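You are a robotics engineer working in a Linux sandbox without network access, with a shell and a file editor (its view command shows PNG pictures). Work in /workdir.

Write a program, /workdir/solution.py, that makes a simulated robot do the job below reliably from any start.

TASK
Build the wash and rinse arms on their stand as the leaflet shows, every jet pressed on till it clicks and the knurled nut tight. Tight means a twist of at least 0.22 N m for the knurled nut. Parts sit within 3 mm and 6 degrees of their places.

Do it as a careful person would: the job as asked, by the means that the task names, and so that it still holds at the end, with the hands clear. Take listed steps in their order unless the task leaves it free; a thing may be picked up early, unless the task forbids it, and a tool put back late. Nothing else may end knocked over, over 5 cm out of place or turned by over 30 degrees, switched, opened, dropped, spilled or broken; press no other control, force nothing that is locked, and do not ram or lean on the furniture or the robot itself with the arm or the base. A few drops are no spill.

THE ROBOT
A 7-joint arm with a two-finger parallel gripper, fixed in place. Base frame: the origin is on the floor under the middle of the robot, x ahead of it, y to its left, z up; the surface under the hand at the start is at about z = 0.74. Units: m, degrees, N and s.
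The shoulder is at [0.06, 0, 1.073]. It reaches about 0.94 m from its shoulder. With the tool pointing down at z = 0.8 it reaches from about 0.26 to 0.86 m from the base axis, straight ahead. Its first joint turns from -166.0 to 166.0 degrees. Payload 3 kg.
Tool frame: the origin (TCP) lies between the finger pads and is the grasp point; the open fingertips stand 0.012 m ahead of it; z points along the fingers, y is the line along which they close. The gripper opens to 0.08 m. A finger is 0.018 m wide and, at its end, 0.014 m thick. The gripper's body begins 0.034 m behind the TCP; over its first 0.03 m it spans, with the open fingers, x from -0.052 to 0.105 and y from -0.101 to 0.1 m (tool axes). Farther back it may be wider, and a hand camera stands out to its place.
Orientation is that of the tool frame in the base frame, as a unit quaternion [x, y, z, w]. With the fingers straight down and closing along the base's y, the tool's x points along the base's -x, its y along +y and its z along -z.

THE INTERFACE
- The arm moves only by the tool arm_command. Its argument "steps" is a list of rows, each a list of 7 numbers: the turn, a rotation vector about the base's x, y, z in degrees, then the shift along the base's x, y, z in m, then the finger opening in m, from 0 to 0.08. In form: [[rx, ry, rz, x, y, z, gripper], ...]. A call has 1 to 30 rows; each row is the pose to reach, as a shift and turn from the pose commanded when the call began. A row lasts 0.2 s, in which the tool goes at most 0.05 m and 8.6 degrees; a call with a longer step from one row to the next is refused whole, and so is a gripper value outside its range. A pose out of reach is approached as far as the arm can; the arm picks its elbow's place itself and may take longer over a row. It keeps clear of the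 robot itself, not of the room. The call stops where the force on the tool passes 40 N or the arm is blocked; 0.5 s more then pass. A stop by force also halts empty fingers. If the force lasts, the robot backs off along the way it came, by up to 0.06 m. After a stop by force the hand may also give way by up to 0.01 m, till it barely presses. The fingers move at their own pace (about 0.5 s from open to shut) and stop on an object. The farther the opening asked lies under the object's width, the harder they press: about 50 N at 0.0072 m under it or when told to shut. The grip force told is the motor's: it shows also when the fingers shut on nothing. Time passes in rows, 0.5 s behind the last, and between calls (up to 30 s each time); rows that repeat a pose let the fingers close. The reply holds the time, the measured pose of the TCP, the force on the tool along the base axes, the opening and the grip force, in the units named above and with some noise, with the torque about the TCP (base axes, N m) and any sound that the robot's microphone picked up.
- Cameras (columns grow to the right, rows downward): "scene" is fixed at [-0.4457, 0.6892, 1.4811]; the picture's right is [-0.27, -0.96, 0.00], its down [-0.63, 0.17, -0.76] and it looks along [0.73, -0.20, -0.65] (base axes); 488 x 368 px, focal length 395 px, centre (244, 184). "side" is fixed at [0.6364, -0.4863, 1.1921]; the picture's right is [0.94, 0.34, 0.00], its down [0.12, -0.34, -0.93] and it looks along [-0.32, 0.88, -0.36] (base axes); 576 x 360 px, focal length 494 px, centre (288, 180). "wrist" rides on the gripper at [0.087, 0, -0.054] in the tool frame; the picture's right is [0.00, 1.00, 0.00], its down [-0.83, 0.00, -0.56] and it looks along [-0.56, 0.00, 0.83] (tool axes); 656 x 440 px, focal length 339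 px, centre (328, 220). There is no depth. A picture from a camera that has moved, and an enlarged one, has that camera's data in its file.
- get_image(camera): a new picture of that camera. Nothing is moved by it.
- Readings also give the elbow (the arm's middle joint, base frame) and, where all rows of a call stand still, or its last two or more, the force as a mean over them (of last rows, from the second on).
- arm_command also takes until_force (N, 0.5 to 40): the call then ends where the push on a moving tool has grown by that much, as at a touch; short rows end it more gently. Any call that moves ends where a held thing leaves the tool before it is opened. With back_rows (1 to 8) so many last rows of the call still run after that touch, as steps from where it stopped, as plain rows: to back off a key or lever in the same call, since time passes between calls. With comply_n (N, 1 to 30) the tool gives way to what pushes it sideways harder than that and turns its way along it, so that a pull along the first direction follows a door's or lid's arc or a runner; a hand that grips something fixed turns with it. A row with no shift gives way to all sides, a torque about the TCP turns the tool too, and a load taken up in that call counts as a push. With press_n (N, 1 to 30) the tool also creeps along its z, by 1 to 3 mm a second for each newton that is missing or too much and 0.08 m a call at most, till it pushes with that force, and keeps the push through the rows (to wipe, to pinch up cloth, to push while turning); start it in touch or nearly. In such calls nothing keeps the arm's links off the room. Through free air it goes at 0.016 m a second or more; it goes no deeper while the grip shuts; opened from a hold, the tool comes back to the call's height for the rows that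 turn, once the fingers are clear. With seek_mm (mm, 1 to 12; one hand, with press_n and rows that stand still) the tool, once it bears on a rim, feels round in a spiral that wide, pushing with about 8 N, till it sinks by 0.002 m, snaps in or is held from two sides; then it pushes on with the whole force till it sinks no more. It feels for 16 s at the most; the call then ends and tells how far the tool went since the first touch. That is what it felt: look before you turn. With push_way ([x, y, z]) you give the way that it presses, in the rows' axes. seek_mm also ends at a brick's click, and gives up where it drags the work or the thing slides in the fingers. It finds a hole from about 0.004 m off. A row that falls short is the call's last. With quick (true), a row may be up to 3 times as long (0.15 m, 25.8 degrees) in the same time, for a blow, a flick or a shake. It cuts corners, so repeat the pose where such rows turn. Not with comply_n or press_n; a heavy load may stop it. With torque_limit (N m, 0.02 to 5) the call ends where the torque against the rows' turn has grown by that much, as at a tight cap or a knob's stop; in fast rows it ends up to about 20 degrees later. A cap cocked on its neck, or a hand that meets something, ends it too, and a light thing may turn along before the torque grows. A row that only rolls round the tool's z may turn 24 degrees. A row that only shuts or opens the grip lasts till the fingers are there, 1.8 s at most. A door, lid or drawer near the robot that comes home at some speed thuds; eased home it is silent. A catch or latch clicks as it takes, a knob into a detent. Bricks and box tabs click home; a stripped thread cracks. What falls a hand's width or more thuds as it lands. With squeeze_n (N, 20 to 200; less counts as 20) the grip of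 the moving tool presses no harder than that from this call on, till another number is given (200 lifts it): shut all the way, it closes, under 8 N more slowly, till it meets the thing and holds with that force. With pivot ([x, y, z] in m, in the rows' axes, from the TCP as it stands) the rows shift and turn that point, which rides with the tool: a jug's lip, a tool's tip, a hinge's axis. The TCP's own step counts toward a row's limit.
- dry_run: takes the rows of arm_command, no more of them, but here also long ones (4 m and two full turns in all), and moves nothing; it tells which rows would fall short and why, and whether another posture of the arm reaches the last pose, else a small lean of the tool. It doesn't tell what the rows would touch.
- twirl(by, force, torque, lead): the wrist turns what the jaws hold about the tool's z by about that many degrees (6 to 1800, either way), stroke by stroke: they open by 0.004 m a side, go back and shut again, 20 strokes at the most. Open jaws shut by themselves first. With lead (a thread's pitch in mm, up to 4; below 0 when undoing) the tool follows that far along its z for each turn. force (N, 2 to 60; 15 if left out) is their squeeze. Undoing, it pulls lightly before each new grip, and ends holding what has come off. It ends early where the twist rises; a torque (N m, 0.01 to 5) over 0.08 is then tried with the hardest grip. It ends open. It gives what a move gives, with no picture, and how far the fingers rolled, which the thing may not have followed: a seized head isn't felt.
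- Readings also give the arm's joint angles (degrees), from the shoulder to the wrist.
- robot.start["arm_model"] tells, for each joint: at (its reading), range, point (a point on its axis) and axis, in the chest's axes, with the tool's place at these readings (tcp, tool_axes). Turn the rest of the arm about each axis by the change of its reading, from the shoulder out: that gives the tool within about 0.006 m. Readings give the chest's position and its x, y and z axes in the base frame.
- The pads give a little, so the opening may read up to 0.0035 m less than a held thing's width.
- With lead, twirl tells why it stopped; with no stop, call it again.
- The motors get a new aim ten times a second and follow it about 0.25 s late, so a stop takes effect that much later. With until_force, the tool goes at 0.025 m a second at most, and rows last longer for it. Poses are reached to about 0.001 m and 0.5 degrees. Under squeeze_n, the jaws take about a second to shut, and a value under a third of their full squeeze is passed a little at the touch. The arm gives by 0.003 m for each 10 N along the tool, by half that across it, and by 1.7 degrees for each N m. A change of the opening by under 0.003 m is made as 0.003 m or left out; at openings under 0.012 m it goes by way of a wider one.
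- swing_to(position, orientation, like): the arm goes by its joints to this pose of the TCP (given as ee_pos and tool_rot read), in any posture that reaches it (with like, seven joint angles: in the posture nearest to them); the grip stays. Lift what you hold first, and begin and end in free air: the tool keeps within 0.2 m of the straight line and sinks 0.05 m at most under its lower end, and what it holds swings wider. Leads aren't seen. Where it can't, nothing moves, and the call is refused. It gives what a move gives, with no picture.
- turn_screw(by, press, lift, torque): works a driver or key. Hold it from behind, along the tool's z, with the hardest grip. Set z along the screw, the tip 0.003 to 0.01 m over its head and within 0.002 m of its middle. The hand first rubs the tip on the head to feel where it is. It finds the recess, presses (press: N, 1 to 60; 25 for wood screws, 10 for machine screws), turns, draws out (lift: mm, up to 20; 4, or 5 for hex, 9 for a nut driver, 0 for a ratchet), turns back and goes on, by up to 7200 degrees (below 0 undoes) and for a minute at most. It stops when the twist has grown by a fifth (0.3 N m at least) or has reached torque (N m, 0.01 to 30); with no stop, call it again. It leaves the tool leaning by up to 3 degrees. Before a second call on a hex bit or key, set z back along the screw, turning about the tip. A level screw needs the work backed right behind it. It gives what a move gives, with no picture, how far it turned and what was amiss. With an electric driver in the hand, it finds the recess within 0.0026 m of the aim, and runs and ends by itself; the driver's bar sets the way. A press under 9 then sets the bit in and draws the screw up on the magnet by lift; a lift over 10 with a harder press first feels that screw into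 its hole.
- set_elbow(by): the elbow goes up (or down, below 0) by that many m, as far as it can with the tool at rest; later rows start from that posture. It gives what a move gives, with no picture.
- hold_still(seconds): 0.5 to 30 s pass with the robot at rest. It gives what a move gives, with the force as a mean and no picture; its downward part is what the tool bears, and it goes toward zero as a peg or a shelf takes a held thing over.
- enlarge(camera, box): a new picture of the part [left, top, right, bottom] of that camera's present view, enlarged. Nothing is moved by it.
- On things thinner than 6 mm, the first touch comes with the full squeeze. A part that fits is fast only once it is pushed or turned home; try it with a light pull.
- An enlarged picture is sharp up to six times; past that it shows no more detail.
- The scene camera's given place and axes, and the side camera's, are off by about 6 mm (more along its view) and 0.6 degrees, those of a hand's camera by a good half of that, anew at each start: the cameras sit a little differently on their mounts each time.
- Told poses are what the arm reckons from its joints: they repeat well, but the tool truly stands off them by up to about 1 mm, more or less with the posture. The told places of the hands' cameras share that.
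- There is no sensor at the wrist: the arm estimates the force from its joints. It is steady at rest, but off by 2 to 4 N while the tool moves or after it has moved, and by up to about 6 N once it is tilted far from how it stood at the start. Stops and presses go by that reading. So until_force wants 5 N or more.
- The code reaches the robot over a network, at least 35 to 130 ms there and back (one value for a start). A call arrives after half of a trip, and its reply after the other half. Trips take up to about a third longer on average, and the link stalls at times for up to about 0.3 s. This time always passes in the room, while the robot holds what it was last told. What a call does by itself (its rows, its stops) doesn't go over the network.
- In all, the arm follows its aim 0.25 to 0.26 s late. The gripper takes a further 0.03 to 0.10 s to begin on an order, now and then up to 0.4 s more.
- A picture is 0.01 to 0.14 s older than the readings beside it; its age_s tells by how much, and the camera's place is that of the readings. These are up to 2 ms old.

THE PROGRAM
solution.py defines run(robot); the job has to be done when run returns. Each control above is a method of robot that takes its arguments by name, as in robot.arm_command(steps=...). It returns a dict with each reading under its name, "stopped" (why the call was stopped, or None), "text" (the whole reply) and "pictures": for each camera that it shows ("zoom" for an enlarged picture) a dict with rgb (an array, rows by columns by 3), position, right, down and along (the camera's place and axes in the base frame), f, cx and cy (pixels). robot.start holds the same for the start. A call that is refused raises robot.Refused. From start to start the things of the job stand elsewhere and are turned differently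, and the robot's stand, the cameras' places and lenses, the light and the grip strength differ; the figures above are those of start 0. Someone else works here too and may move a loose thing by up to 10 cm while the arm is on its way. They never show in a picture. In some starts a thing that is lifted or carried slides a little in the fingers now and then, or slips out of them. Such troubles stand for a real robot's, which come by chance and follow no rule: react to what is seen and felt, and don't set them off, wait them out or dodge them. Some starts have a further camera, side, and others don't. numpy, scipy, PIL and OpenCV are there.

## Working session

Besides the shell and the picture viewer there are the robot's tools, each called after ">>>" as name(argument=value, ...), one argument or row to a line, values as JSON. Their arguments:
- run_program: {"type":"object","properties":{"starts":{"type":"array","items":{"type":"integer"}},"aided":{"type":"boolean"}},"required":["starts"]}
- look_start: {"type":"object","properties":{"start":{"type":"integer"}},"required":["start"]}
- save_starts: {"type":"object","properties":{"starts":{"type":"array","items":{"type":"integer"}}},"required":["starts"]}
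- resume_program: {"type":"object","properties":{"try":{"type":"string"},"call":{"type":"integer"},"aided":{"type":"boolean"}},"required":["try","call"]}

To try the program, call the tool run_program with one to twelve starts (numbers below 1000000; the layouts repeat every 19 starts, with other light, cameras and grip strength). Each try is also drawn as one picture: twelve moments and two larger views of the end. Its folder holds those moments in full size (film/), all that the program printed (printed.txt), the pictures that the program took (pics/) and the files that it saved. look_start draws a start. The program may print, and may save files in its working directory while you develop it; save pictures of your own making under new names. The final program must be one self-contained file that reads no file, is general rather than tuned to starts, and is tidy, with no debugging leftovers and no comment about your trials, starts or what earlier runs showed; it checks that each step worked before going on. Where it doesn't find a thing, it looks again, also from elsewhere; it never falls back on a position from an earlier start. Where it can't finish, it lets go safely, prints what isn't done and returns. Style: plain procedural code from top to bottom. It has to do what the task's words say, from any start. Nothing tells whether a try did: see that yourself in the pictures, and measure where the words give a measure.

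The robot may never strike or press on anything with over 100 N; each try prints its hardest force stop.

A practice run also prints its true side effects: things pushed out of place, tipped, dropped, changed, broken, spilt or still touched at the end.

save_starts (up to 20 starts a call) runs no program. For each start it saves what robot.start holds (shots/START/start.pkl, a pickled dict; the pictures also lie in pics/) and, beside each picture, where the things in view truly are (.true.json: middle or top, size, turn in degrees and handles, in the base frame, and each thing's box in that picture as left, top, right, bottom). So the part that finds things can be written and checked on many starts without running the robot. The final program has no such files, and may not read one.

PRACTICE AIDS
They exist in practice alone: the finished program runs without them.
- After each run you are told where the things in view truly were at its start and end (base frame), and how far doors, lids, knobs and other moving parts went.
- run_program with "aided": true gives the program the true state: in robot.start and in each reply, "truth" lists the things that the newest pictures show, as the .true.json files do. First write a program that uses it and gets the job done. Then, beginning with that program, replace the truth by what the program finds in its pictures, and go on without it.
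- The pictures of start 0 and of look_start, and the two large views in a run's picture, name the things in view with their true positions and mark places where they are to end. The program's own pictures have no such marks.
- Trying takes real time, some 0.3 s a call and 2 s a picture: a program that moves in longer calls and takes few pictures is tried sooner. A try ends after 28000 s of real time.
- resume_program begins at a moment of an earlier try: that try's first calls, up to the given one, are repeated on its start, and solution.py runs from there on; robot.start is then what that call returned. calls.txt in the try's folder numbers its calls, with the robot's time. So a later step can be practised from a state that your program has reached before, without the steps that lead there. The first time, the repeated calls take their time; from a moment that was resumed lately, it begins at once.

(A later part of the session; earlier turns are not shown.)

>>> run_program(
  starts=[1011,1012,1014,1016,1017,1019,1021,1013,1024,1007,1010,1023],
)

```text
start 1011: the program ran to its end; ended at 1349 s after 862 calls; force stops 0; side effects: none; picture: runs/031_start1011/film.png
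truly, at the start (base frame, m): spray arm stand middle [0.249, 0.548, 0.792], turned 0.0 degrees; thrust washer middle [-0.013, 0.636, 0.758], turned 4.0 degrees; long wash arm middle [-0.126, 0.503, 0.76], turned 94.0 degrees; spacer bush middle [0.429, 0.669, 0.755], turned 10.0 degrees; short rinse arm middle [0.628, 0.534, 0.758], turned -179.0 degrees; thrust washer middle [0.48, 0.65, 0.758], turned 0.0 degrees; black wash jet middle [-0.025, 0.428, 0.757], turned 7.0 degrees; black wash jet middle [0.01, 0.353, 0.757], turned 133.0 degrees; black wash jet middle [0.066, 0.356, 0.749], turned -87.0 degrees; black wash jet middle [-0.077, 0.474, 0.757], turned -61.0 degrees; black wash jet middle [0.035, 0.48, 0.757], turned 30.0 degrees; black wash jet middle [-0.021, 0.533, 0.757], turned -47.0 degrees; red drive jet middle [-0.016, 0.771, 0.749], turned 8.0 degrees; red drive jet middle [0.024, 0.742, 0.749], turned -77.0 degrees; blue rinse jet middle [0.66, 0.6, 0.748], turned -21.0 degrees; blue rinse jet middle [0.453, 0.377, 0.756], turned 149.0 degrees
truly, at the end (base frame, m): spray arm stand middle [0.248, 0.548, 0.792], turned 0.0 degrees; thrust washer middle [0.248, 0.548, 0.828], turned -72.0 degrees; long wash arm middle [0.248, 0.548, 0.787], turned 0.0 degrees; spacer bush middle [0.249, 0.548, 0.802], turned -58.0 degrees; short rinse arm middle [0.248, 0.547, 0.823], turned 90.0 degrees; thrust washer middle [0.249, 0.548, 0.772], turned -46.0 degrees; black wash jet middle [0.201, 0.548, 0.801], turned -151.0 degrees; black wash jet middle [0.168, 0.548, 0.801], turned -15.0 degrees; black wash jet middle [0.328, 0.548, 0.801], turned 5.0 degrees; black wash jet middle [0.135, 0.548, 0.801], turned 142.0 degrees; black wash jet middle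 [0.295, 0.548, 0.801], turned 49.0 degrees; black wash jet middle [0.361, 0.548, 0.801], turned -23.0 degrees; red drive jet middle [0.1, 0.549, 0.801], turned -144.0 degrees; red drive jet middle [0.396, 0.548, 0.801], turned -71.0 degrees; blue rinse jet middle [0.248, 0.442, 0.835], turned -16.0 degrees; blue rinse jet middle [0.248, 0.652, 0.835], turned -36.0 degrees
All parts are on, and the nut is tight.

start 1012: the program ran to its end; ended at 1482 s after 987 calls; force stops 0; side effects: none; picture: runs/031_start1012/film.png
truly, at the start (base frame, m): spray arm stand middle [0.389, 0.434, 0.792], turned -46.0 degrees; thrust washer middle [0.297, 0.693, 0.758], turned -45.0 degrees; long wash arm middle [0.078, 0.685, 0.76], turned -153.0 degrees; spacer bush middle [0.694, 0.359, 0.759], turned -27.0 degrees; short rinse arm middle [0.672, 0.211, 0.758], turned 29.0 degrees; thrust washer middle [0.622, 0.368, 0.758], turned -45.0 degrees; black wash jet middle [0.18, 0.578, 0.757], turned 34.0 degrees; black wash jet middle [0.301, 0.599, 0.749], turned 152.0 degrees; black wash jet middle [0.125, 0.571, 0.757], turned 101.0 degrees; black wash jet middle [0.156, 0.445, 0.749], turned -75.0 degrees; black wash jet middle [0.113, 0.513, 0.757], turned 67.0 degrees; black wash jet middle [0.227, 0.571, 0.757], turned 140.0 degrees; red drive jet middle [0.326, 0.806, 0.749], turned -61.0 degrees; red drive jet middle [0.26, 0.73, 0.757], turned 103.0 degrees; blue rinse jet middle [0.477, 0.265, 0.756], turned -177.0 degrees; blue rinse jet middle [0.538, 0.132, 0.756], turned 131.0 degrees
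truly, at the end (base frame, m): spray arm stand middle [0.389, 0.434, 0.792], turned -46.0 degrees; thrust washer middle [0.39, 0.433, 0.828], turned -130.0 degrees; long wash arm middle [0.39, 0.433, 0.787], turned 134.0 degrees; spacer bush middle [0.389, 0.434, 0.802], turned -52.0 degrees; short rinse arm middle [0.389, 0.433, 0.823], turned 44.0 degrees; thrust washer middle [0.389, 0.434, 0.772], turned -87.0 degrees; black wash jet middle [0.357, 0.467, 0.801], turned -121.0 degrees; black wash jet middle [0.422, 0.399, 0.801], turned -129.0 degrees; black wash jet middle [0.311, 0.515, 0.801], turned -59.0 degrees; black wash jet middle [0.468, 0.352, 0.801], turned 59.0 degrees; black wash jet middle [0.334, 0.491, 0.801], turned -96.0 degrees; black wash jet middle [0.445, 0.376, 0.801], turned 144.0 degrees; red drive jet middle [0.287, 0.54, 0.801], turned -157.0 degrees; red drive jet middle [0.492, 0.327, 0.801], turned 110.0 degrees; blue rinse jet middle [0.428, 0.471, 0.835], turned 13.0 degrees; blue rinse jet middle [0.349, 0.395, 0.835], turned 170.0 degrees
Step 13: the blue jet has been moved
All parts are on, and the nut is tight.

start 1014: the program ran to its end; ended at 1558 s after 982 calls; force stops 0; side effects: none; picture: runs/031_start1014/film.png
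truly, at the start (base frame, m): spray arm stand middle [0.516, -0.375, 0.792], turned -135.0 degrees; thrust washer middle [0.764, -0.297, 0.758], turned -135.0 degrees; long wash arm middle [0.762, -0.122, 0.76], turned -45.0 degrees; spacer bush middle [0.557, -0.561, 0.751], turned -63.0 degrees; short rinse arm middle [0.158, -0.587, 0.757], turned -69.0 degrees; thrust washer middle [0.438, -0.622, 0.758], turned -135.0 degrees; black wash jet middle [0.779, -0.07, 0.749], turned -18.0 degrees; black wash jet middle [0.603, -0.108, 0.757], turned 159.0 degrees; black wash jet middle [0.629, -0.262, 0.749], turned 87.0 degrees; black wash jet middle [0.637, -0.091, 0.757], turned -35.0 degrees; black wash jet middle [0.585, -0.19, 0.749], turned -155.0 degrees; black wash jet middle [0.543, -0.171, 0.749], turned -170.0 degrees; red drive jet middle [0.865, -0.355, 0.749], turned -139.0 degrees; red drive jet middle [0.828, -0.281, 0.757], turned 48.0 degrees; blue rinse jet middle [0.277, -0.374, 0.748], turned 44.0 degrees; blue rinse jet middle [0.28, -0.514, 0.756], turned -166.0 degrees
truly, at the end (base frame, m): spray arm stand middle [0.516, -0.375, 0.792], turned -135.0 degrees; thrust washer middle [0.516, -0.375, 0.772], turned 155.0 degrees; long wash arm middle [0.516, -0.374, 0.787], turned 45.0 degrees; spacer bush middle [0.516, -0.374, 0.802], turned -111.0 degrees; short rinse arm middle [0.516, -0.374, 0.823], turned -45.0 degrees; thrust washer middle [0.516, -0.375, 0.828], turned 178.0 degrees; black wash jet middle [0.596, -0.294, 0.801], turned -174.0 degrees; black wash jet middle [0.549, -0.341, 0.801], turned 6.0 degrees; black wash jet middle [0.436, -0.454, 0.801], turned 162.0 degrees; black wash jet middle [0.573, -0.318, 0.801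], turned 164.0 degrees; black wash jet middle [0.483, -0.407, 0.801], turned -158.0 degrees; black wash jet middle [0.459, -0.431, 0.801], turned 46.0 degrees; red drive jet middle [0.621, -0.27, 0.801], turned 70.0 degrees; red drive jet middle [0.411, -0.479, 0.801], turned 57.0 degrees; blue rinse jet middle [0.555, -0.413, 0.835], turned 164.0 degrees; blue rinse jet middle [0.59, -0.448, 0.835], turned -117.0 degrees
Step 9: the red jet has been moved
All parts are on, and the nut is tight.

start 1016: the program ran to its end; ended at 1417 s after 893 calls; force stops 0; side effects: none; picture: runs/031_start1016/film.png
truly, at the start (base frame, m): spray arm stand middle [0.354, 0.42, 0.792], turned -47.0 degrees; thrust washer middle [0.262, 0.658, 0.758], turned -45.0 degrees; long wash arm middle [0.087, 0.656, 0.76], turned 45.0 degrees; spacer bush middle [0.504, 0.342, 0.752], turned 40.0 degrees; short rinse arm middle [0.691, 0.216, 0.758], turned 144.0 degrees; thrust washer middle [0.587, 0.332, 0.758], turned -45.0 degrees; black wash jet middle [0.058, 0.43, 0.749], turned -147.0 degrees; black wash jet middle [0.047, 0.539, 0.757], turned -29.0 degrees; black wash jet middle [0.081, 0.555, 0.757], turned -45.0 degrees; black wash jet middle [0.004, 0.453, 0.749], turned -137.0 degrees; black wash jet middle [0.141, 0.617, 0.757], turned 60.0 degrees; black wash jet middle [0.096, 0.594, 0.757], turned -82.0 degrees; red drive jet middle [0.316, 0.747, 0.749], turned 125.0 degrees; red drive jet middle [0.226, 0.612, 0.757], turned 120.0 degrees; blue rinse jet middle [0.571, 0.202, 0.756], turned -95.0 degrees; blue rinse jet middle [0.411, 0.23, 0.748], turned 133.0 degrees
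truly, at the end (base frame, m): spray arm stand middle [0.354, 0.42, 0.792], turned -47.0 degrees; thrust washer middle [0.354, 0.42, 0.828], turned -116.0 degrees; long wash arm middle [0.354, 0.42, 0.787], turned 133.0 degrees; spacer bush middle [0.354, 0.421, 0.802], turned 21.0 degrees; short rinse arm middle [0.354, 0.42, 0.823], turned 43.0 degrees; thrust washer middle [0.354, 0.42, 0.772], turned -83.0 degrees; black wash jet middle [0.409, 0.362, 0.801], turned 126.0 degrees; black wash jet middle [0.3, 0.478, 0.801], turned 160.0 degrees; black wash jet middle [0.432, 0.338, 0.801], turned -108.0 degrees; black wash jet middle [0.277, 0.502, 0.801], turned 150.0 degrees; black wash jet middle [0.387, 0.386, 0.801], turned 60.0 degrees; black wash jet middle [0.322, 0.454, 0.801], turned 117.0 degrees; red drive jet middle [0.253, 0.528, 0.801], turned -1.0 degrees; red drive jet middle [0.456, 0.312, 0.801], turned 126.0 degrees; blue rinse jet middle [0.276, 0.349, 0.835], turned -153.0 degrees; blue rinse jet middle [0.394, 0.457, 0.835], turned -81.0 degrees
All parts are on, and the nut is tight.

start 1017: the program ran to its end; ended at 1315 s after 856 calls; force stops 0; side effects: none; picture: runs/031_start1017/film.png
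truly, at the start (base frame, m): spray arm stand middle [0.464, 0.48, 0.792], turned -48.0 degrees; thrust washer middle [0.402, 0.72, 0.758], turned -46.0 degrees; long wash arm middle [0.228, 0.721, 0.76], turned 44.0 degrees; spacer bush middle [0.665, 0.381, 0.759], turned -44.0 degrees; short rinse arm middle [0.719, 0.237, 0.758], turned 48.0 degrees; thrust washer middle [0.714, 0.412, 0.758], turned -42.0 degrees; black wash jet middle [0.153, 0.717, 0.749], turned -137.0 degrees; black wash jet middle [0.198, 0.552, 0.757], turned 125.0 degrees; black wash jet middle [0.246, 0.59, 0.757], turned 179.0 degrees; black wash jet middle [0.306, 0.595, 0.757], turned -150.0 degrees; black wash jet middle [0.321, 0.662, 0.757], turned -123.0 degrees; black wash jet middle [0.192, 0.76, 0.749], turned -128.0 degrees; red drive jet middle [0.236, 0.808, 0.749], turned -180.0 degrees; red drive jet middle [0.372, 0.785, 0.757], turned 128.0 degrees; blue rinse jet middle [0.603, 0.127, 0.756], turned 101.0 degrees; blue rinse jet middle [0.562, 0.156, 0.756], turned -23.0 degrees
truly, at the end (base frame, m): spray arm stand middle [0.464, 0.48, 0.792], turned -48.0 degrees; thrust washer middle [0.463, 0.48, 0.772], turned -108.0 degrees; long wash arm middle [0.463, 0.48, 0.787], turned 132.0 degrees; spacer bush middle [0.463, 0.481, 0.802], turned -57.0 degrees; short rinse arm middle [0.463, 0.48, 0.823], turned 42.0 degrees; thrust washer middle [0.464, 0.481, 0.828], turned -78.0 degrees; black wash jet middle [0.387, 0.564, 0.801], turned 76.0 degrees; black wash jet middle [0.432, 0.515, 0.801], turned -37.0 degrees; black wash jet middle [0.539, 0.397, 0.801], turned -169.0 degrees; black wash jet middle [0.495, 0.445, 0.801], turned -149.0 degrees; black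 wash jet middle [0.517, 0.421, 0.801], turned -121.0 degrees; black wash jet middle [0.409, 0.54, 0.801], turned 82.0 degrees; red drive jet middle [0.364, 0.59, 0.801], turned 39.0 degrees; red drive jet middle [0.563, 0.371, 0.801], turned 178.0 degrees; blue rinse jet middle [0.422, 0.443, 0.835], turned 93.0 degrees; blue rinse jet middle [0.541, 0.55, 0.835], turned 105.0 degrees
All parts are on, and the nut is tight.

start 1019: the program ran to its end; ended at 1431 s after 882 calls; force stops 0; side effects: none; picture: runs/031_start1019/film.png
truly, at the start (base frame, m): spray arm stand middle [0.244, 0.512, 0.792], turned -2.0 degrees; thrust washer middle [0.037, 0.643, 0.758], turned -2.0 degrees; long wash arm middle [-0.09, 0.523, 0.76], turned 88.0 degrees; spacer bush middle [0.512, 0.717, 0.752], turned -173.0 degrees; short rinse arm middle [0.607, 0.518, 0.758], turned 88.0 degrees; thrust washer middle [0.49, 0.648, 0.758], turned -2.0 degrees; black wash jet middle [-0.152, 0.457, 0.749], turned 91.0 degrees; black wash jet middle [-0.05, 0.338, 0.749], turned -180.0 degrees; black wash jet middle [0.025, 0.509, 0.757], turned -9.0 degrees; black wash jet middle [-0.154, 0.511, 0.749], turned -72.0 degrees; black wash jet middle [-0.034, 0.413, 0.757], turned 18.0 degrees; black wash jet middle [0.02, 0.421, 0.757], turned -2.0 degrees; red drive jet middle [0.014, 0.81, 0.749], turned 102.0 degrees; red drive jet middle [-0.007, 0.633, 0.757], turned 114.0 degrees; blue rinse jet middle [0.576, 0.371, 0.756], turned -125.0 degrees; blue rinse jet middle [0.551, 0.502, 0.756], turned -32.0 degrees
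truly, at the end (base frame, m): spray arm stand middle [0.244, 0.511, 0.792], turned -2.0 degrees; thrust washer middle [0.244, 0.512, 0.772], turned -80.0 degrees; long wash arm middle [0.245, 0.511, 0.787], turned -2.0 degrees; spacer bush middle [0.244, 0.511, 0.802], turned -126.0 degrees; short rinse arm middle [0.244, 0.511, 0.823], turned 89.0 degrees; thrust washer middle [0.244, 0.512, 0.828], turned -48.0 degrees; black wash jet middle [0.132, 0.515, 0.801], turned -71.0 degrees; black wash jet middle [0.198, 0.513, 0.801], turned 81.0 degrees; black wash jet middle [0.292, 0.51, 0.801], turned 22.0 degrees; black wash jet middle [0.165, 0.514, 0.801], turned 114.0 degrees; black wash jet middle [0.358, 0.508, 0.801], turned 36.0 degrees; black wash jet middle [0.325, 0.509, 0.801], turned 21.0 degrees; red drive jet middle [0.097, 0.516, 0.801], turned 51.0 degrees; red drive jet middle [0.393, 0.507, 0.801], turned 141.0 degrees; blue rinse jet middle [0.243, 0.456, 0.835], turned -133.0 degrees; blue rinse jet middle [0.245, 0.566, 0.835], turned 117.0 degrees
All parts are on, and the nut is tight.

start 1021: the program ran to its end; ended at 1444 s after 926 calls; force stops 0; side effects: none; picture: runs/031_start1021/film.png
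truly, at the start (base frame, m): spray arm stand middle [0.424, 0.426, 0.792], turned -45.0 degrees; thrust washer middle [0.332, 0.658, 0.758], turned -45.0 degrees; long wash arm middle [0.098, 0.665, 0.758], turned 45.0 degrees; spacer bush middle [0.73, 0.375, 0.751], turned 164.0 degrees; short rinse arm middle [0.747, 0.22, 0.758], turned -116.0 degrees; thrust washer middle [0.656, 0.337, 0.758], turned -47.0 degrees; black wash jet middle [0.063, 0.465, 0.749], turned 10.0 degrees; black wash jet middle [0.125, 0.602, 0.757], turned 9.0 degrees; black wash jet middle [0.134, 0.552, 0.757], turned -72.0 degrees; black wash jet middle [0.326, 0.598, 0.757], turned 0.0 degrees; black wash jet middle [0.216, 0.463, 0.749], turned 43.0 degrees; black wash jet middle [0.175, 0.541, 0.757], turned 46.0 degrees; red drive jet middle [0.267, 0.698, 0.757], turned 104.0 degrees; red drive jet middle [0.276, 0.601, 0.757], turned -45.0 degrees; blue rinse jet middle [0.556, 0.177, 0.756], turned -110.0 degrees; blue rinse jet middle [0.553, 0.05, 0.756], turned -9.0 degrees
truly, at the end (base frame, m): spray arm stand middle [0.424, 0.426, 0.792], turned -45.0 degrees; thrust washer middle [0.424, 0.426, 0.828], turned -130.0 degrees; long wash arm middle [0.424, 0.426, 0.787], turned -44.0 degrees; spacer bush middle [0.424, 0.426, 0.802], turned 129.0 degrees; short rinse arm middle [0.424, 0.425, 0.823], turned -134.0 degrees; thrust washer middle [0.424, 0.426, 0.772], turned -89.0 degrees; black wash jet middle [0.343, 0.505, 0.801], turned -122.0 degrees; black wash jet middle [0.367, 0.482, 0.801], turned -153.0 degrees; black wash jet middle [0.39, 0.459, 0.801], turned 123.0 degrees; black wash jet middle [0.457, 0.393, 0.801], turned 17.0 degrees; black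 wash jet middle [0.481, 0.37, 0.801], turned 58.0 degrees; black wash jet middle [0.505, 0.347, 0.801], turned 45.0 degrees; red drive jet middle [0.318, 0.529, 0.801], turned -53.0 degrees; red drive jet middle [0.53, 0.323, 0.801], turned -23.0 degrees; blue rinse jet middle [0.462, 0.464, 0.835], turned 23.0 degrees; blue rinse jet middle [0.35, 0.35, 0.835], turned -109.0 degrees
Step 10: the red jet has been moved
All parts are on, and the nut is tight.

start 1013: the program ran to its end; ended at 1542 s after 992 calls; force stops 0; side effects: none; picture: runs/031_start1013/film.png
truly, at the start (base frame, m): spray arm stand middle [0.605, 0.152, 0.792], turned -92.0 degrees; thrust washer middle [0.75, 0.38, 0.758], turned -90.0 degrees; long wash arm middle [0.625, 0.502, 0.76], turned 0.0 degrees; spacer bush middle [0.685, -0.06, 0.759], turned -66.0 degrees; short rinse arm middle [0.609, -0.195, 0.758], turned -4.0 degrees; thrust washer middle [0.742, -0.082, 0.758], turned -94.0 degrees; black wash jet middle [0.714, 0.317, 0.749], turned -179.0 degrees; black wash jet middle [0.605, 0.345, 0.757], turned -151.0 degrees; black wash jet middle [0.428, 0.354, 0.749], turned 113.0 degrees; black wash jet middle [0.619, 0.552, 0.749], turned 135.0 degrees; black wash jet middle [0.53, 0.376, 0.757], turned 73.0 degrees; black wash jet middle [0.506, 0.33, 0.749], turned 106.0 degrees; red drive jet middle [0.682, 0.608, 0.749], turned -6.0 degrees; red drive jet middle [0.84, 0.376, 0.749], turned -5.0 degrees; blue rinse jet middle [0.581, -0.019, 0.749], turned 119.0 degrees; blue rinse jet middle [0.575, -0.123, 0.756], turned -76.0 degrees
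truly, at the end (base frame, m): spray arm stand middle [0.605, 0.152, 0.792], turned -92.0 degrees; thrust washer middle [0.604, 0.152, 0.828], turned -162.0 degrees; long wash arm middle [0.605, 0.153, 0.787], turned -92.0 degrees; spacer bush middle [0.605, 0.151, 0.802], turned -89.0 degrees; short rinse arm middle [0.604, 0.152, 0.823], turned -2.0 degrees; thrust washer middle [0.605, 0.152, 0.772], turned -136.0 degrees; black wash jet middle [0.602, 0.073, 0.801], turned 139.0 degrees; black wash jet middle [0.603, 0.106, 0.801], turned -117.0 degrees; black wash jet middle [0.607, 0.232, 0.801], turned -78.0 degrees; black wash jet middle [0.608, 0.265, 0.801], turned -7.0 degrees; black wash jet middle [0.606, 0.199, 0.801], turned -79.0 degrees; black wash jet middle [0.601, 0.04, 0.801], turned 98.0 degrees; red drive jet middle [0.609, 0.3, 0.801], turned 159.0 degrees; red drive jet middle [0.6, 0.005, 0.801], turned -16.0 degrees; blue rinse jet middle [0.499, 0.155, 0.835], turned 78.0 degrees; blue rinse jet middle [0.709, 0.149, 0.835], turned 36.0 degrees
Step 18: the nut has been moved
All parts are on, and the nut is tight.

start 1024: the program ran to its end; ended at 1540 s after 1022 calls; force stops 1, the hardest at 40 N; side effects: none; picture: runs/031_start1024/film.png
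truly, at the start (base frame, m): spray arm stand middle [0.416, 0.402, 0.792], turned -48.0 degrees; thrust washer middle [0.332, 0.658, 0.758], turned -45.0 degrees; long wash arm middle [0.158, 0.656, 0.76], turned 45.0 degrees; spacer bush middle [0.727, 0.279, 0.759], turned 45.0 degrees; short rinse arm middle [0.623, 0.116, 0.758], turned 49.0 degrees; thrust washer middle [0.647, 0.336, 0.758], turned -44.0 degrees; black wash jet middle [0.208, 0.592, 0.757], turned 33.0 degrees; black wash jet middle [0.218, 0.449, 0.749], turned -88.0 degrees; black wash jet middle [0.035, 0.603, 0.749], turned -60.0 degrees; black wash jet middle [0.219, 0.536, 0.757], turned 65.0 degrees; black wash jet middle [0.175, 0.445, 0.757], turned -22.0 degrees; black wash jet middle [0.25, 0.493, 0.749], turned 47.0 degrees; red drive jet middle [0.369, 0.74, 0.749], turned 126.0 degrees; red drive jet middle [0.257, 0.685, 0.757], turned 74.0 degrees; blue rinse jet middle [0.618, 0.198, 0.756], turned -123.0 degrees; blue rinse jet middle [0.505, 0.198, 0.756], turned 51.0 degrees
truly, at the end (base frame, m): spray arm stand middle [0.416, 0.402, 0.792], turned -48.0 degrees; thrust washer middle [0.415, 0.401, 0.828], turned -119.0 degrees; long wash arm middle [0.416, 0.401, 0.787], turned -47.0 degrees; spacer bush middle [0.416, 0.402, 0.802], turned 20.0 degrees; short rinse arm middle [0.415, 0.401, 0.823], turned 43.0 degrees; black wash jet middle [0.384, 0.436, 0.801], turned -130.0 degrees; black wash jet middle [0.448, 0.367, 0.801], turned -164.0 degrees; black wash jet middle [0.339, 0.484, 0.801], turned 153.0 degrees; black wash jet middle [0.47, 0.342, 0.801], turned 66.0 degrees; black wash jet middle [0.492, 0.318, 0.801], turned -21.0 degrees; black wash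 jet middle [0.362, 0.46, 0.801], turned -109.0 degrees; red drive jet middle [0.316, 0.51, 0.801], turned -15.0 degrees; red drive jet middle [0.516, 0.292, 0.801], turned 88.0 degrees; blue rinse jet middle [0.375, 0.364, 0.835], turned -158.0 degrees; blue rinse jet middle [0.455, 0.439, 0.835], turned -100.0 degrees; blue rinse jet middle [0.492, 0.472, 0.835], turned 26.0 degrees
Step 7: the black jet has been moved
Step 7: the fingers met something beside the black jet
Step 16: the part left the fingers
All parts are on, and the nut is tight.

start 1007: the program ran to its end; ended at 1617 s after 1078 calls; force stops 0; side effects: none; picture: runs/031_start1007/film.png
truly, at the start (base frame, m): spray arm stand middle [0.333, 0.476, 0.792], turned -48.0 degrees; thrust washer middle [0.261, 0.728, 0.758], turned -45.0 degrees; long wash arm middle [0.066, 0.726, 0.76], turned -133.0 degrees; spacer bush middle [0.518, 0.387, 0.759], turned -73.0 degrees; short rinse arm middle [0.685, 0.263, 0.758], turned -160.0 degrees; thrust washer middle [0.587, 0.403, 0.758], turned -45.0 degrees; black wash jet middle [0.054, 0.628, 0.757], turned -33.0 degrees; black wash jet middle [0.049, 0.537, 0.757], turned 19.0 degrees; black wash jet middle [-0.011, 0.569, 0.749], turned -14.0 degrees; black wash jet middle [0.112, 0.57, 0.757], turned 57.0 degrees; black wash jet middle [0.175, 0.548, 0.749], turned -75.0 degrees; black wash jet middle [0.219, 0.611, 0.749], turned 45.0 degrees; red drive jet middle [0.223, 0.776, 0.757], turned -160.0 degrees; red drive jet middle [0.152, 0.715, 0.757], turned 7.0 degrees; blue rinse jet middle [0.469, 0.33, 0.756], turned 45.0 degrees; blue rinse jet middle [0.48, 0.367, 0.748], turned 22.0 degrees
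truly, at the end (base frame, m): spray arm stand middle [0.333, 0.476, 0.792], turned -48.0 degrees; thrust washer middle [0.332, 0.476, 0.828], turned -117.0 degrees; long wash arm middle [0.332, 0.476, 0.787], turned 132.0 degrees; spacer bush middle [0.333, 0.476, 0.802], turned -72.0 degrees; short rinse arm middle [0.332, 0.475, 0.823], turned -138.0 degrees; black wash jet middle [0.278, 0.535, 0.801], turned 170.0 degrees; black wash jet middle [0.301, 0.511, 0.801], turned -145.0 degrees; black wash jet middle [0.256, 0.56, 0.801], turned 127.0 degrees; black wash jet middle [0.409, 0.393, 0.801], turned 55.0 degrees; black wash jet middle [0.364, 0.442, 0.801], turned 115.0 degrees; black wash jet middle [0.386, 0.417, 0.801], turned 121.0 degrees; red drive jet middle [0.233, 0.586, 0.801], turned 49.0 degrees; red drive jet middle [0.432, 0.367, 0.801], turned -10.0 degrees; blue rinse jet middle [0.41, 0.546, 0.835], turned -113.0 degrees; blue rinse jet middle [0.373, 0.512, 0.835], turned 34.0 degrees; blue rinse jet middle [0.254, 0.405, 0.835], turned 57.0 degrees
Step 8: the place for the black jet isn't seen clearly
All parts are on, and the nut is tight.

start 1010: the program ran to its end; ended at 1666 s after 1041 calls; force stops 1, the hardest at 40 N; side effects: none; picture: runs/031_start1010/film.png
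truly, at the start (base frame, m): spray arm stand middle [0.413, 0.404, 0.792], turned -45.0 degrees; thrust washer middle [0.332, 0.658, 0.758], turned -45.0 degrees; long wash arm middle [0.158, 0.656, 0.76], turned 45.0 degrees; spacer bush middle [0.705, 0.294, 0.759], turned -28.0 degrees; short rinse arm middle [0.655, 0.158, 0.758], turned 45.0 degrees; thrust washer middle [0.658, 0.332, 0.758], turned -45.0 degrees; black wash jet middle [0.165, 0.534, 0.757], turned -52.0 degrees; black wash jet middle [0.245, 0.606, 0.757], turned 143.0 degrees; black wash jet middle [0.294, 0.576, 0.757], turned 33.0 degrees; black wash jet middle [0.189, 0.431, 0.749], turned 47.0 degrees; black wash jet middle [0.19, 0.497, 0.757], turned 23.0 degrees; black wash jet middle [0.192, 0.558, 0.757], turned 118.0 degrees; red drive jet middle [0.299, 0.725, 0.757], turned 127.0 degrees; red drive jet middle [0.351, 0.756, 0.749], turned -7.0 degrees; blue rinse jet middle [0.704, 0.13, 0.748], turned -120.0 degrees; blue rinse jet middle [0.484, 0.105, 0.756], turned -18.0 degrees
truly, at the end (base frame, m): spray arm stand middle [0.413, 0.404, 0.792], turned -45.0 degrees; thrust washer middle [0.413, 0.404, 0.828], turned -120.0 degrees; long wash arm middle [0.413, 0.404, 0.787], turned -45.0 degrees; spacer bush middle [0.413, 0.403, 0.802], turned -56.0 degrees; short rinse arm middle [0.412, 0.403, 0.823], turned 45.0 degrees; thrust washer middle [0.413, 0.404, 0.772], turned -80.0 degrees; black wash jet middle [0.333, 0.484, 0.801], turned 148.0 degrees; black wash jet middle [0.379, 0.437, 0.801], turned -13.0 degrees; black wash jet middle [0.446, 0.371, 0.801], turned 50.0 degrees; black wash jet middle [0.469, 0.347, 0.801], turned 64.0 degrees; black wash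 jet middle [0.492, 0.324, 0.801], turned 30.0 degrees; black wash jet middle [0.356, 0.461, 0.801], turned 2.0 degrees; red drive jet middle [0.517, 0.299, 0.801], turned 127.0 degrees; red drive jet middle [0.308, 0.509, 0.801], turned -81.0 degrees; blue rinse jet middle [0.373, 0.364, 0.835], turned -100.0 degrees; blue rinse jet middle [0.486, 0.477, 0.835], turned 137.0 degrees
Step 13: the fingers met something beside the blue jet
Step 14: the fingers met something beside the blue jet
Step 15: the fingers met something beside the blue jet
Step 16: the fingers met something beside the blue jet
Step 18: the force on the tool passed its limit at 40 N (the readings are from after the stop); the commanded pose is now the measured one
All parts are on, and the nut is tight.

start 1023: the program ran to its end; ended at 1461 s after 961 calls; force stops 0; side effects: none; picture: runs/031_start1023/film.png
truly, at the start (base frame, m): spray arm stand middle [0.469, 0.38, 0.792], turned -41.0 degrees; thrust washer middle [0.403, 0.658, 0.758], turned -45.0 degrees; long wash arm middle [0.228, 0.656, 0.76], turned 45.0 degrees; spacer bush middle [0.702, 0.225, 0.759], turned -157.0 degrees; short rinse arm middle [0.725, 0.154, 0.758], turned 45.0 degrees; thrust washer middle [0.727, 0.328, 0.758], turned -45.0 degrees; black wash jet middle [0.264, 0.566, 0.757], turned 75.0 degrees; black wash jet middle [0.25, 0.43, 0.749], turned -36.0 degrees; black wash jet middle [0.182, 0.526, 0.757], turned 6.0 degrees; black wash jet middle [0.375, 0.535, 0.749], turned 94.0 degrees; black wash jet middle [0.271, 0.622, 0.757], turned 129.0 degrees; black wash jet middle [0.343, 0.524, 0.749], turned 49.0 degrees; red drive jet middle [0.452, 0.721, 0.749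], turned -73.0 degrees; red drive jet middle [0.38, 0.74, 0.757], turned -36.0 degrees; blue rinse jet middle [0.86, 0.171, 0.748], turned 98.0 degrees; blue rinse jet middle [0.528, 0.126, 0.756], turned 37.0 degrees
truly, at the end (base frame, m): spray arm stand middle [0.469, 0.38, 0.792], turned -41.0 degrees; thrust washer middle [0.469, 0.38, 0.828], turned -121.0 degrees; long wash arm middle [0.469, 0.38, 0.787], turned -41.0 degrees; spacer bush middle [0.469, 0.38, 0.802], turned 177.0 degrees; short rinse arm middle [0.469, 0.379, 0.823], turned 50.0 degrees; thrust washer middle [0.469, 0.381, 0.772], turned -83.0 degrees; black wash jet middle [0.434, 0.41, 0.801], turned -78.0 degrees; black wash jet middle [0.555, 0.307, 0.801], turned -34.0 degrees; black wash jet middle [0.383, 0.453, 0.801], turned -154.0 degrees; black wash jet middle [0.505, 0.349, 0.801], turned 19.0 degrees; black wash jet middle [0.408, 0.432, 0.801], turned -25.0 degrees; black wash jet middle [0.53, 0.328, 0.801], turned 46.0 degrees; red drive jet middle [0.582, 0.284, 0.801], turned -29.0 degrees; red drive jet middle [0.357, 0.476, 0.801], turned -176.0 degrees; blue rinse jet middle [0.4, 0.3, 0.835], turned 112.0 degrees; blue rinse jet middle [0.433, 0.338, 0.835], turned 3.0 degrees
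Step 14: no blue jet lies where one was seen
All parts are on, and the nut is tight.
```

```bash
cd /workdir; for s in 1024 1007 1010; do ls runs/031_start$s/film | tr '\n' ' '; echo; done; cat > dev/q8.py <<'P'
import cv2,glob,numpy as np,json
ims=[]
for s in (1024,1007):
    fs=sorted(glob.glob(f'/workdir/runs/031_start{s}/pics/*_zoom.png'),key=lambda f:int(f.split('/')[-1].split('_')[0]))
    out=[]
    for f in fs[7:45]:
        im=cv2.imread(f); hsv=cv2.cvtColor(im,cv2.COLOR_BGR2HSV)
        blue=((abs(hsv[...,0].astype(int)-104)<8)&(hsv[...,1]>70)).mean()
        if blue>.18: out.append((f,im))
    for f,im in out[:5]:
        im=cv2.resize(im,(328,220)); cv2.putText(im,f'{s} '+f.split('/')[-1],(3,14),0,.45,(0,255,255),1); ims.append(im)
    while len(ims)%5: ims.append(np.zeros((220,328,3),np.uint8))
cv2.imwrite('/workdir/tmp/w.jpg',np.vstack([np.hstack(ims[k:k+5]) for k in range(0,len(ims),5)]))
P
python3 dev/q8.py
```

```text
00_0s.png 01_30s.png 02_108s.png 03_163s.png 04_261s.png 05_361s.png 06_536s.png 07_739s.png 08_913s.png 09_1068s.png 10_1316s.png 11_1540s.png 
00_0s.png 01_43s.png 02_117s.png 03_201s.png 04_290s.png 05_452s.png 06_624s.png 07_779s.png 08_912s.png 09_1126s.png 10_1317s.png 11_1617s.png 
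00_0s.png 01_44s.png 02_107s.png 03_170s.png 04_271s.png 05_379s.png 06_577s.png 07_761s.png 08_946s.png 09_1168s.png 10_1394s.png 11_1666s.png 
```

View /workdir/tmp/w.jpg

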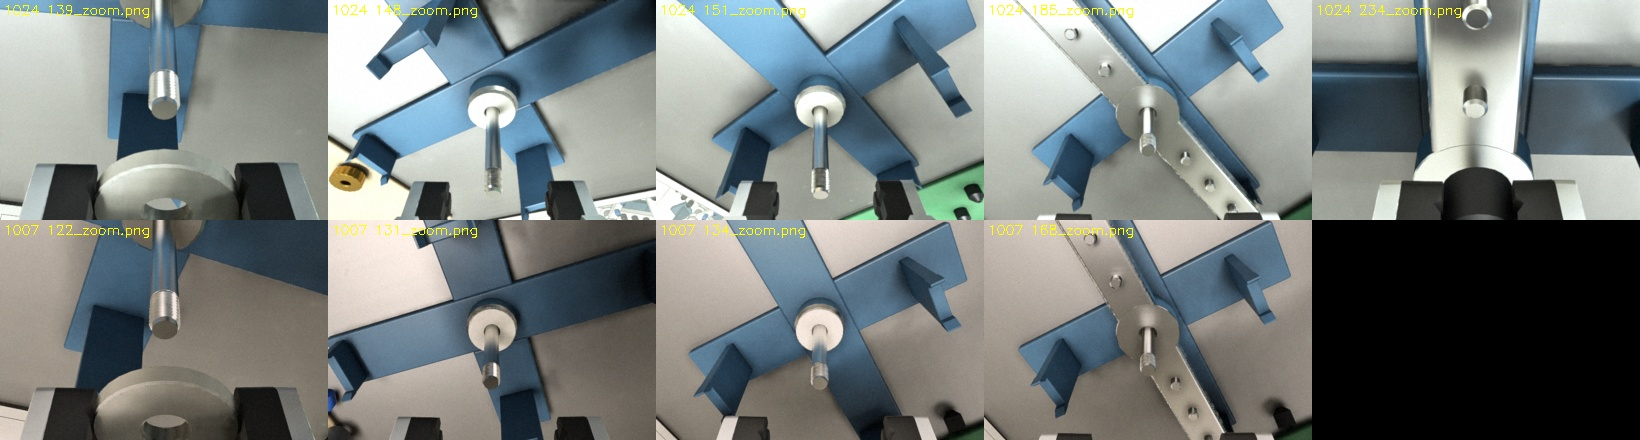

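View /workdir/runs/031_start1010/film.png

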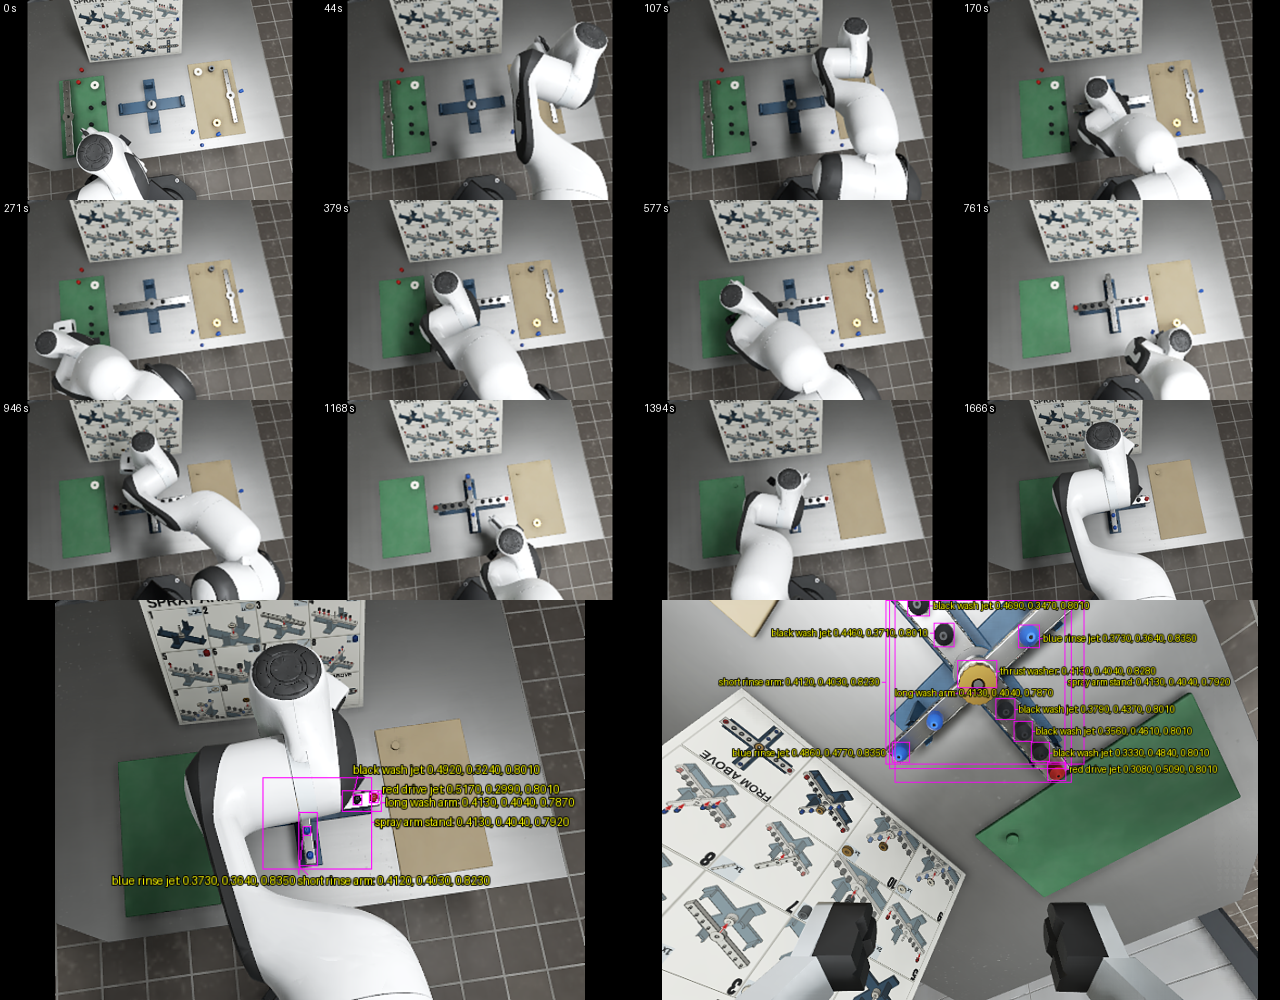

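```bash
cd /workdir && md5sum solution.py tmp/final_a.py && wc -l solution.py && ls && ls -d runs/031* && ls src && wc -l src/*
```

```text
9730218e690757c89a5ef84075beab09  solution.py
9730218e690757c89a5ef84075beab09  tmp/final_a.py
1714 solution.py
build.sh
dev
mont.py
montage.py
pics
resume.sh
runs
shots
show.sh
solution.py
src
start0
tmp
truths.py
runs/031_start1007
runs/031_start1010
runs/031_start1011
runs/031_start1012
runs/031_start1013
runs/031_start1014
runs/031_start1016
runs/031_start1017
runs/031_start1019
runs/031_start1021
runs/031_start1023
runs/031_start1024
a_geometry.py
b_shapes.py
c_pictures.py
d_arm.py
e_scene.py
f_parts.py
g_handling.py
h_assembly.py
y_main.py
   94 src/a_geometry.py
  153 src/b_shapes.py
  275 src/c_pictures.py
  272 src/d_arm.py
  170 src/e_scene.py
  232 src/f_parts.py
  235 src/g_handling.py
  227 src/h_assembly.py
   56 src/y_main.py
 1714 total
```

```bash
cd /workdir && cat runs/031_start1010/printed.txt; ls runs/031_start1010; grep -n -i "stop" runs/031_start1010/calls.txt | head -30; wc -l runs/031_start1010/calls.txt
```

```text
Step 13: the fingers met something beside the blue jet
Step 14: the fingers met something beside the blue jet
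Step 15: the fingers met something beside the blue jet
Step 16: the fingers met something beside the blue jet
Step 18: the force on the tool passed its limit at 40 N (the readings are from after the stop); the commanded pose is now the measured one
All parts are on, and the nut is tight.
calls.txt
film
film.png
pics
printed.txt
solution.py
1041 runs/031_start1010/calls.txt
```

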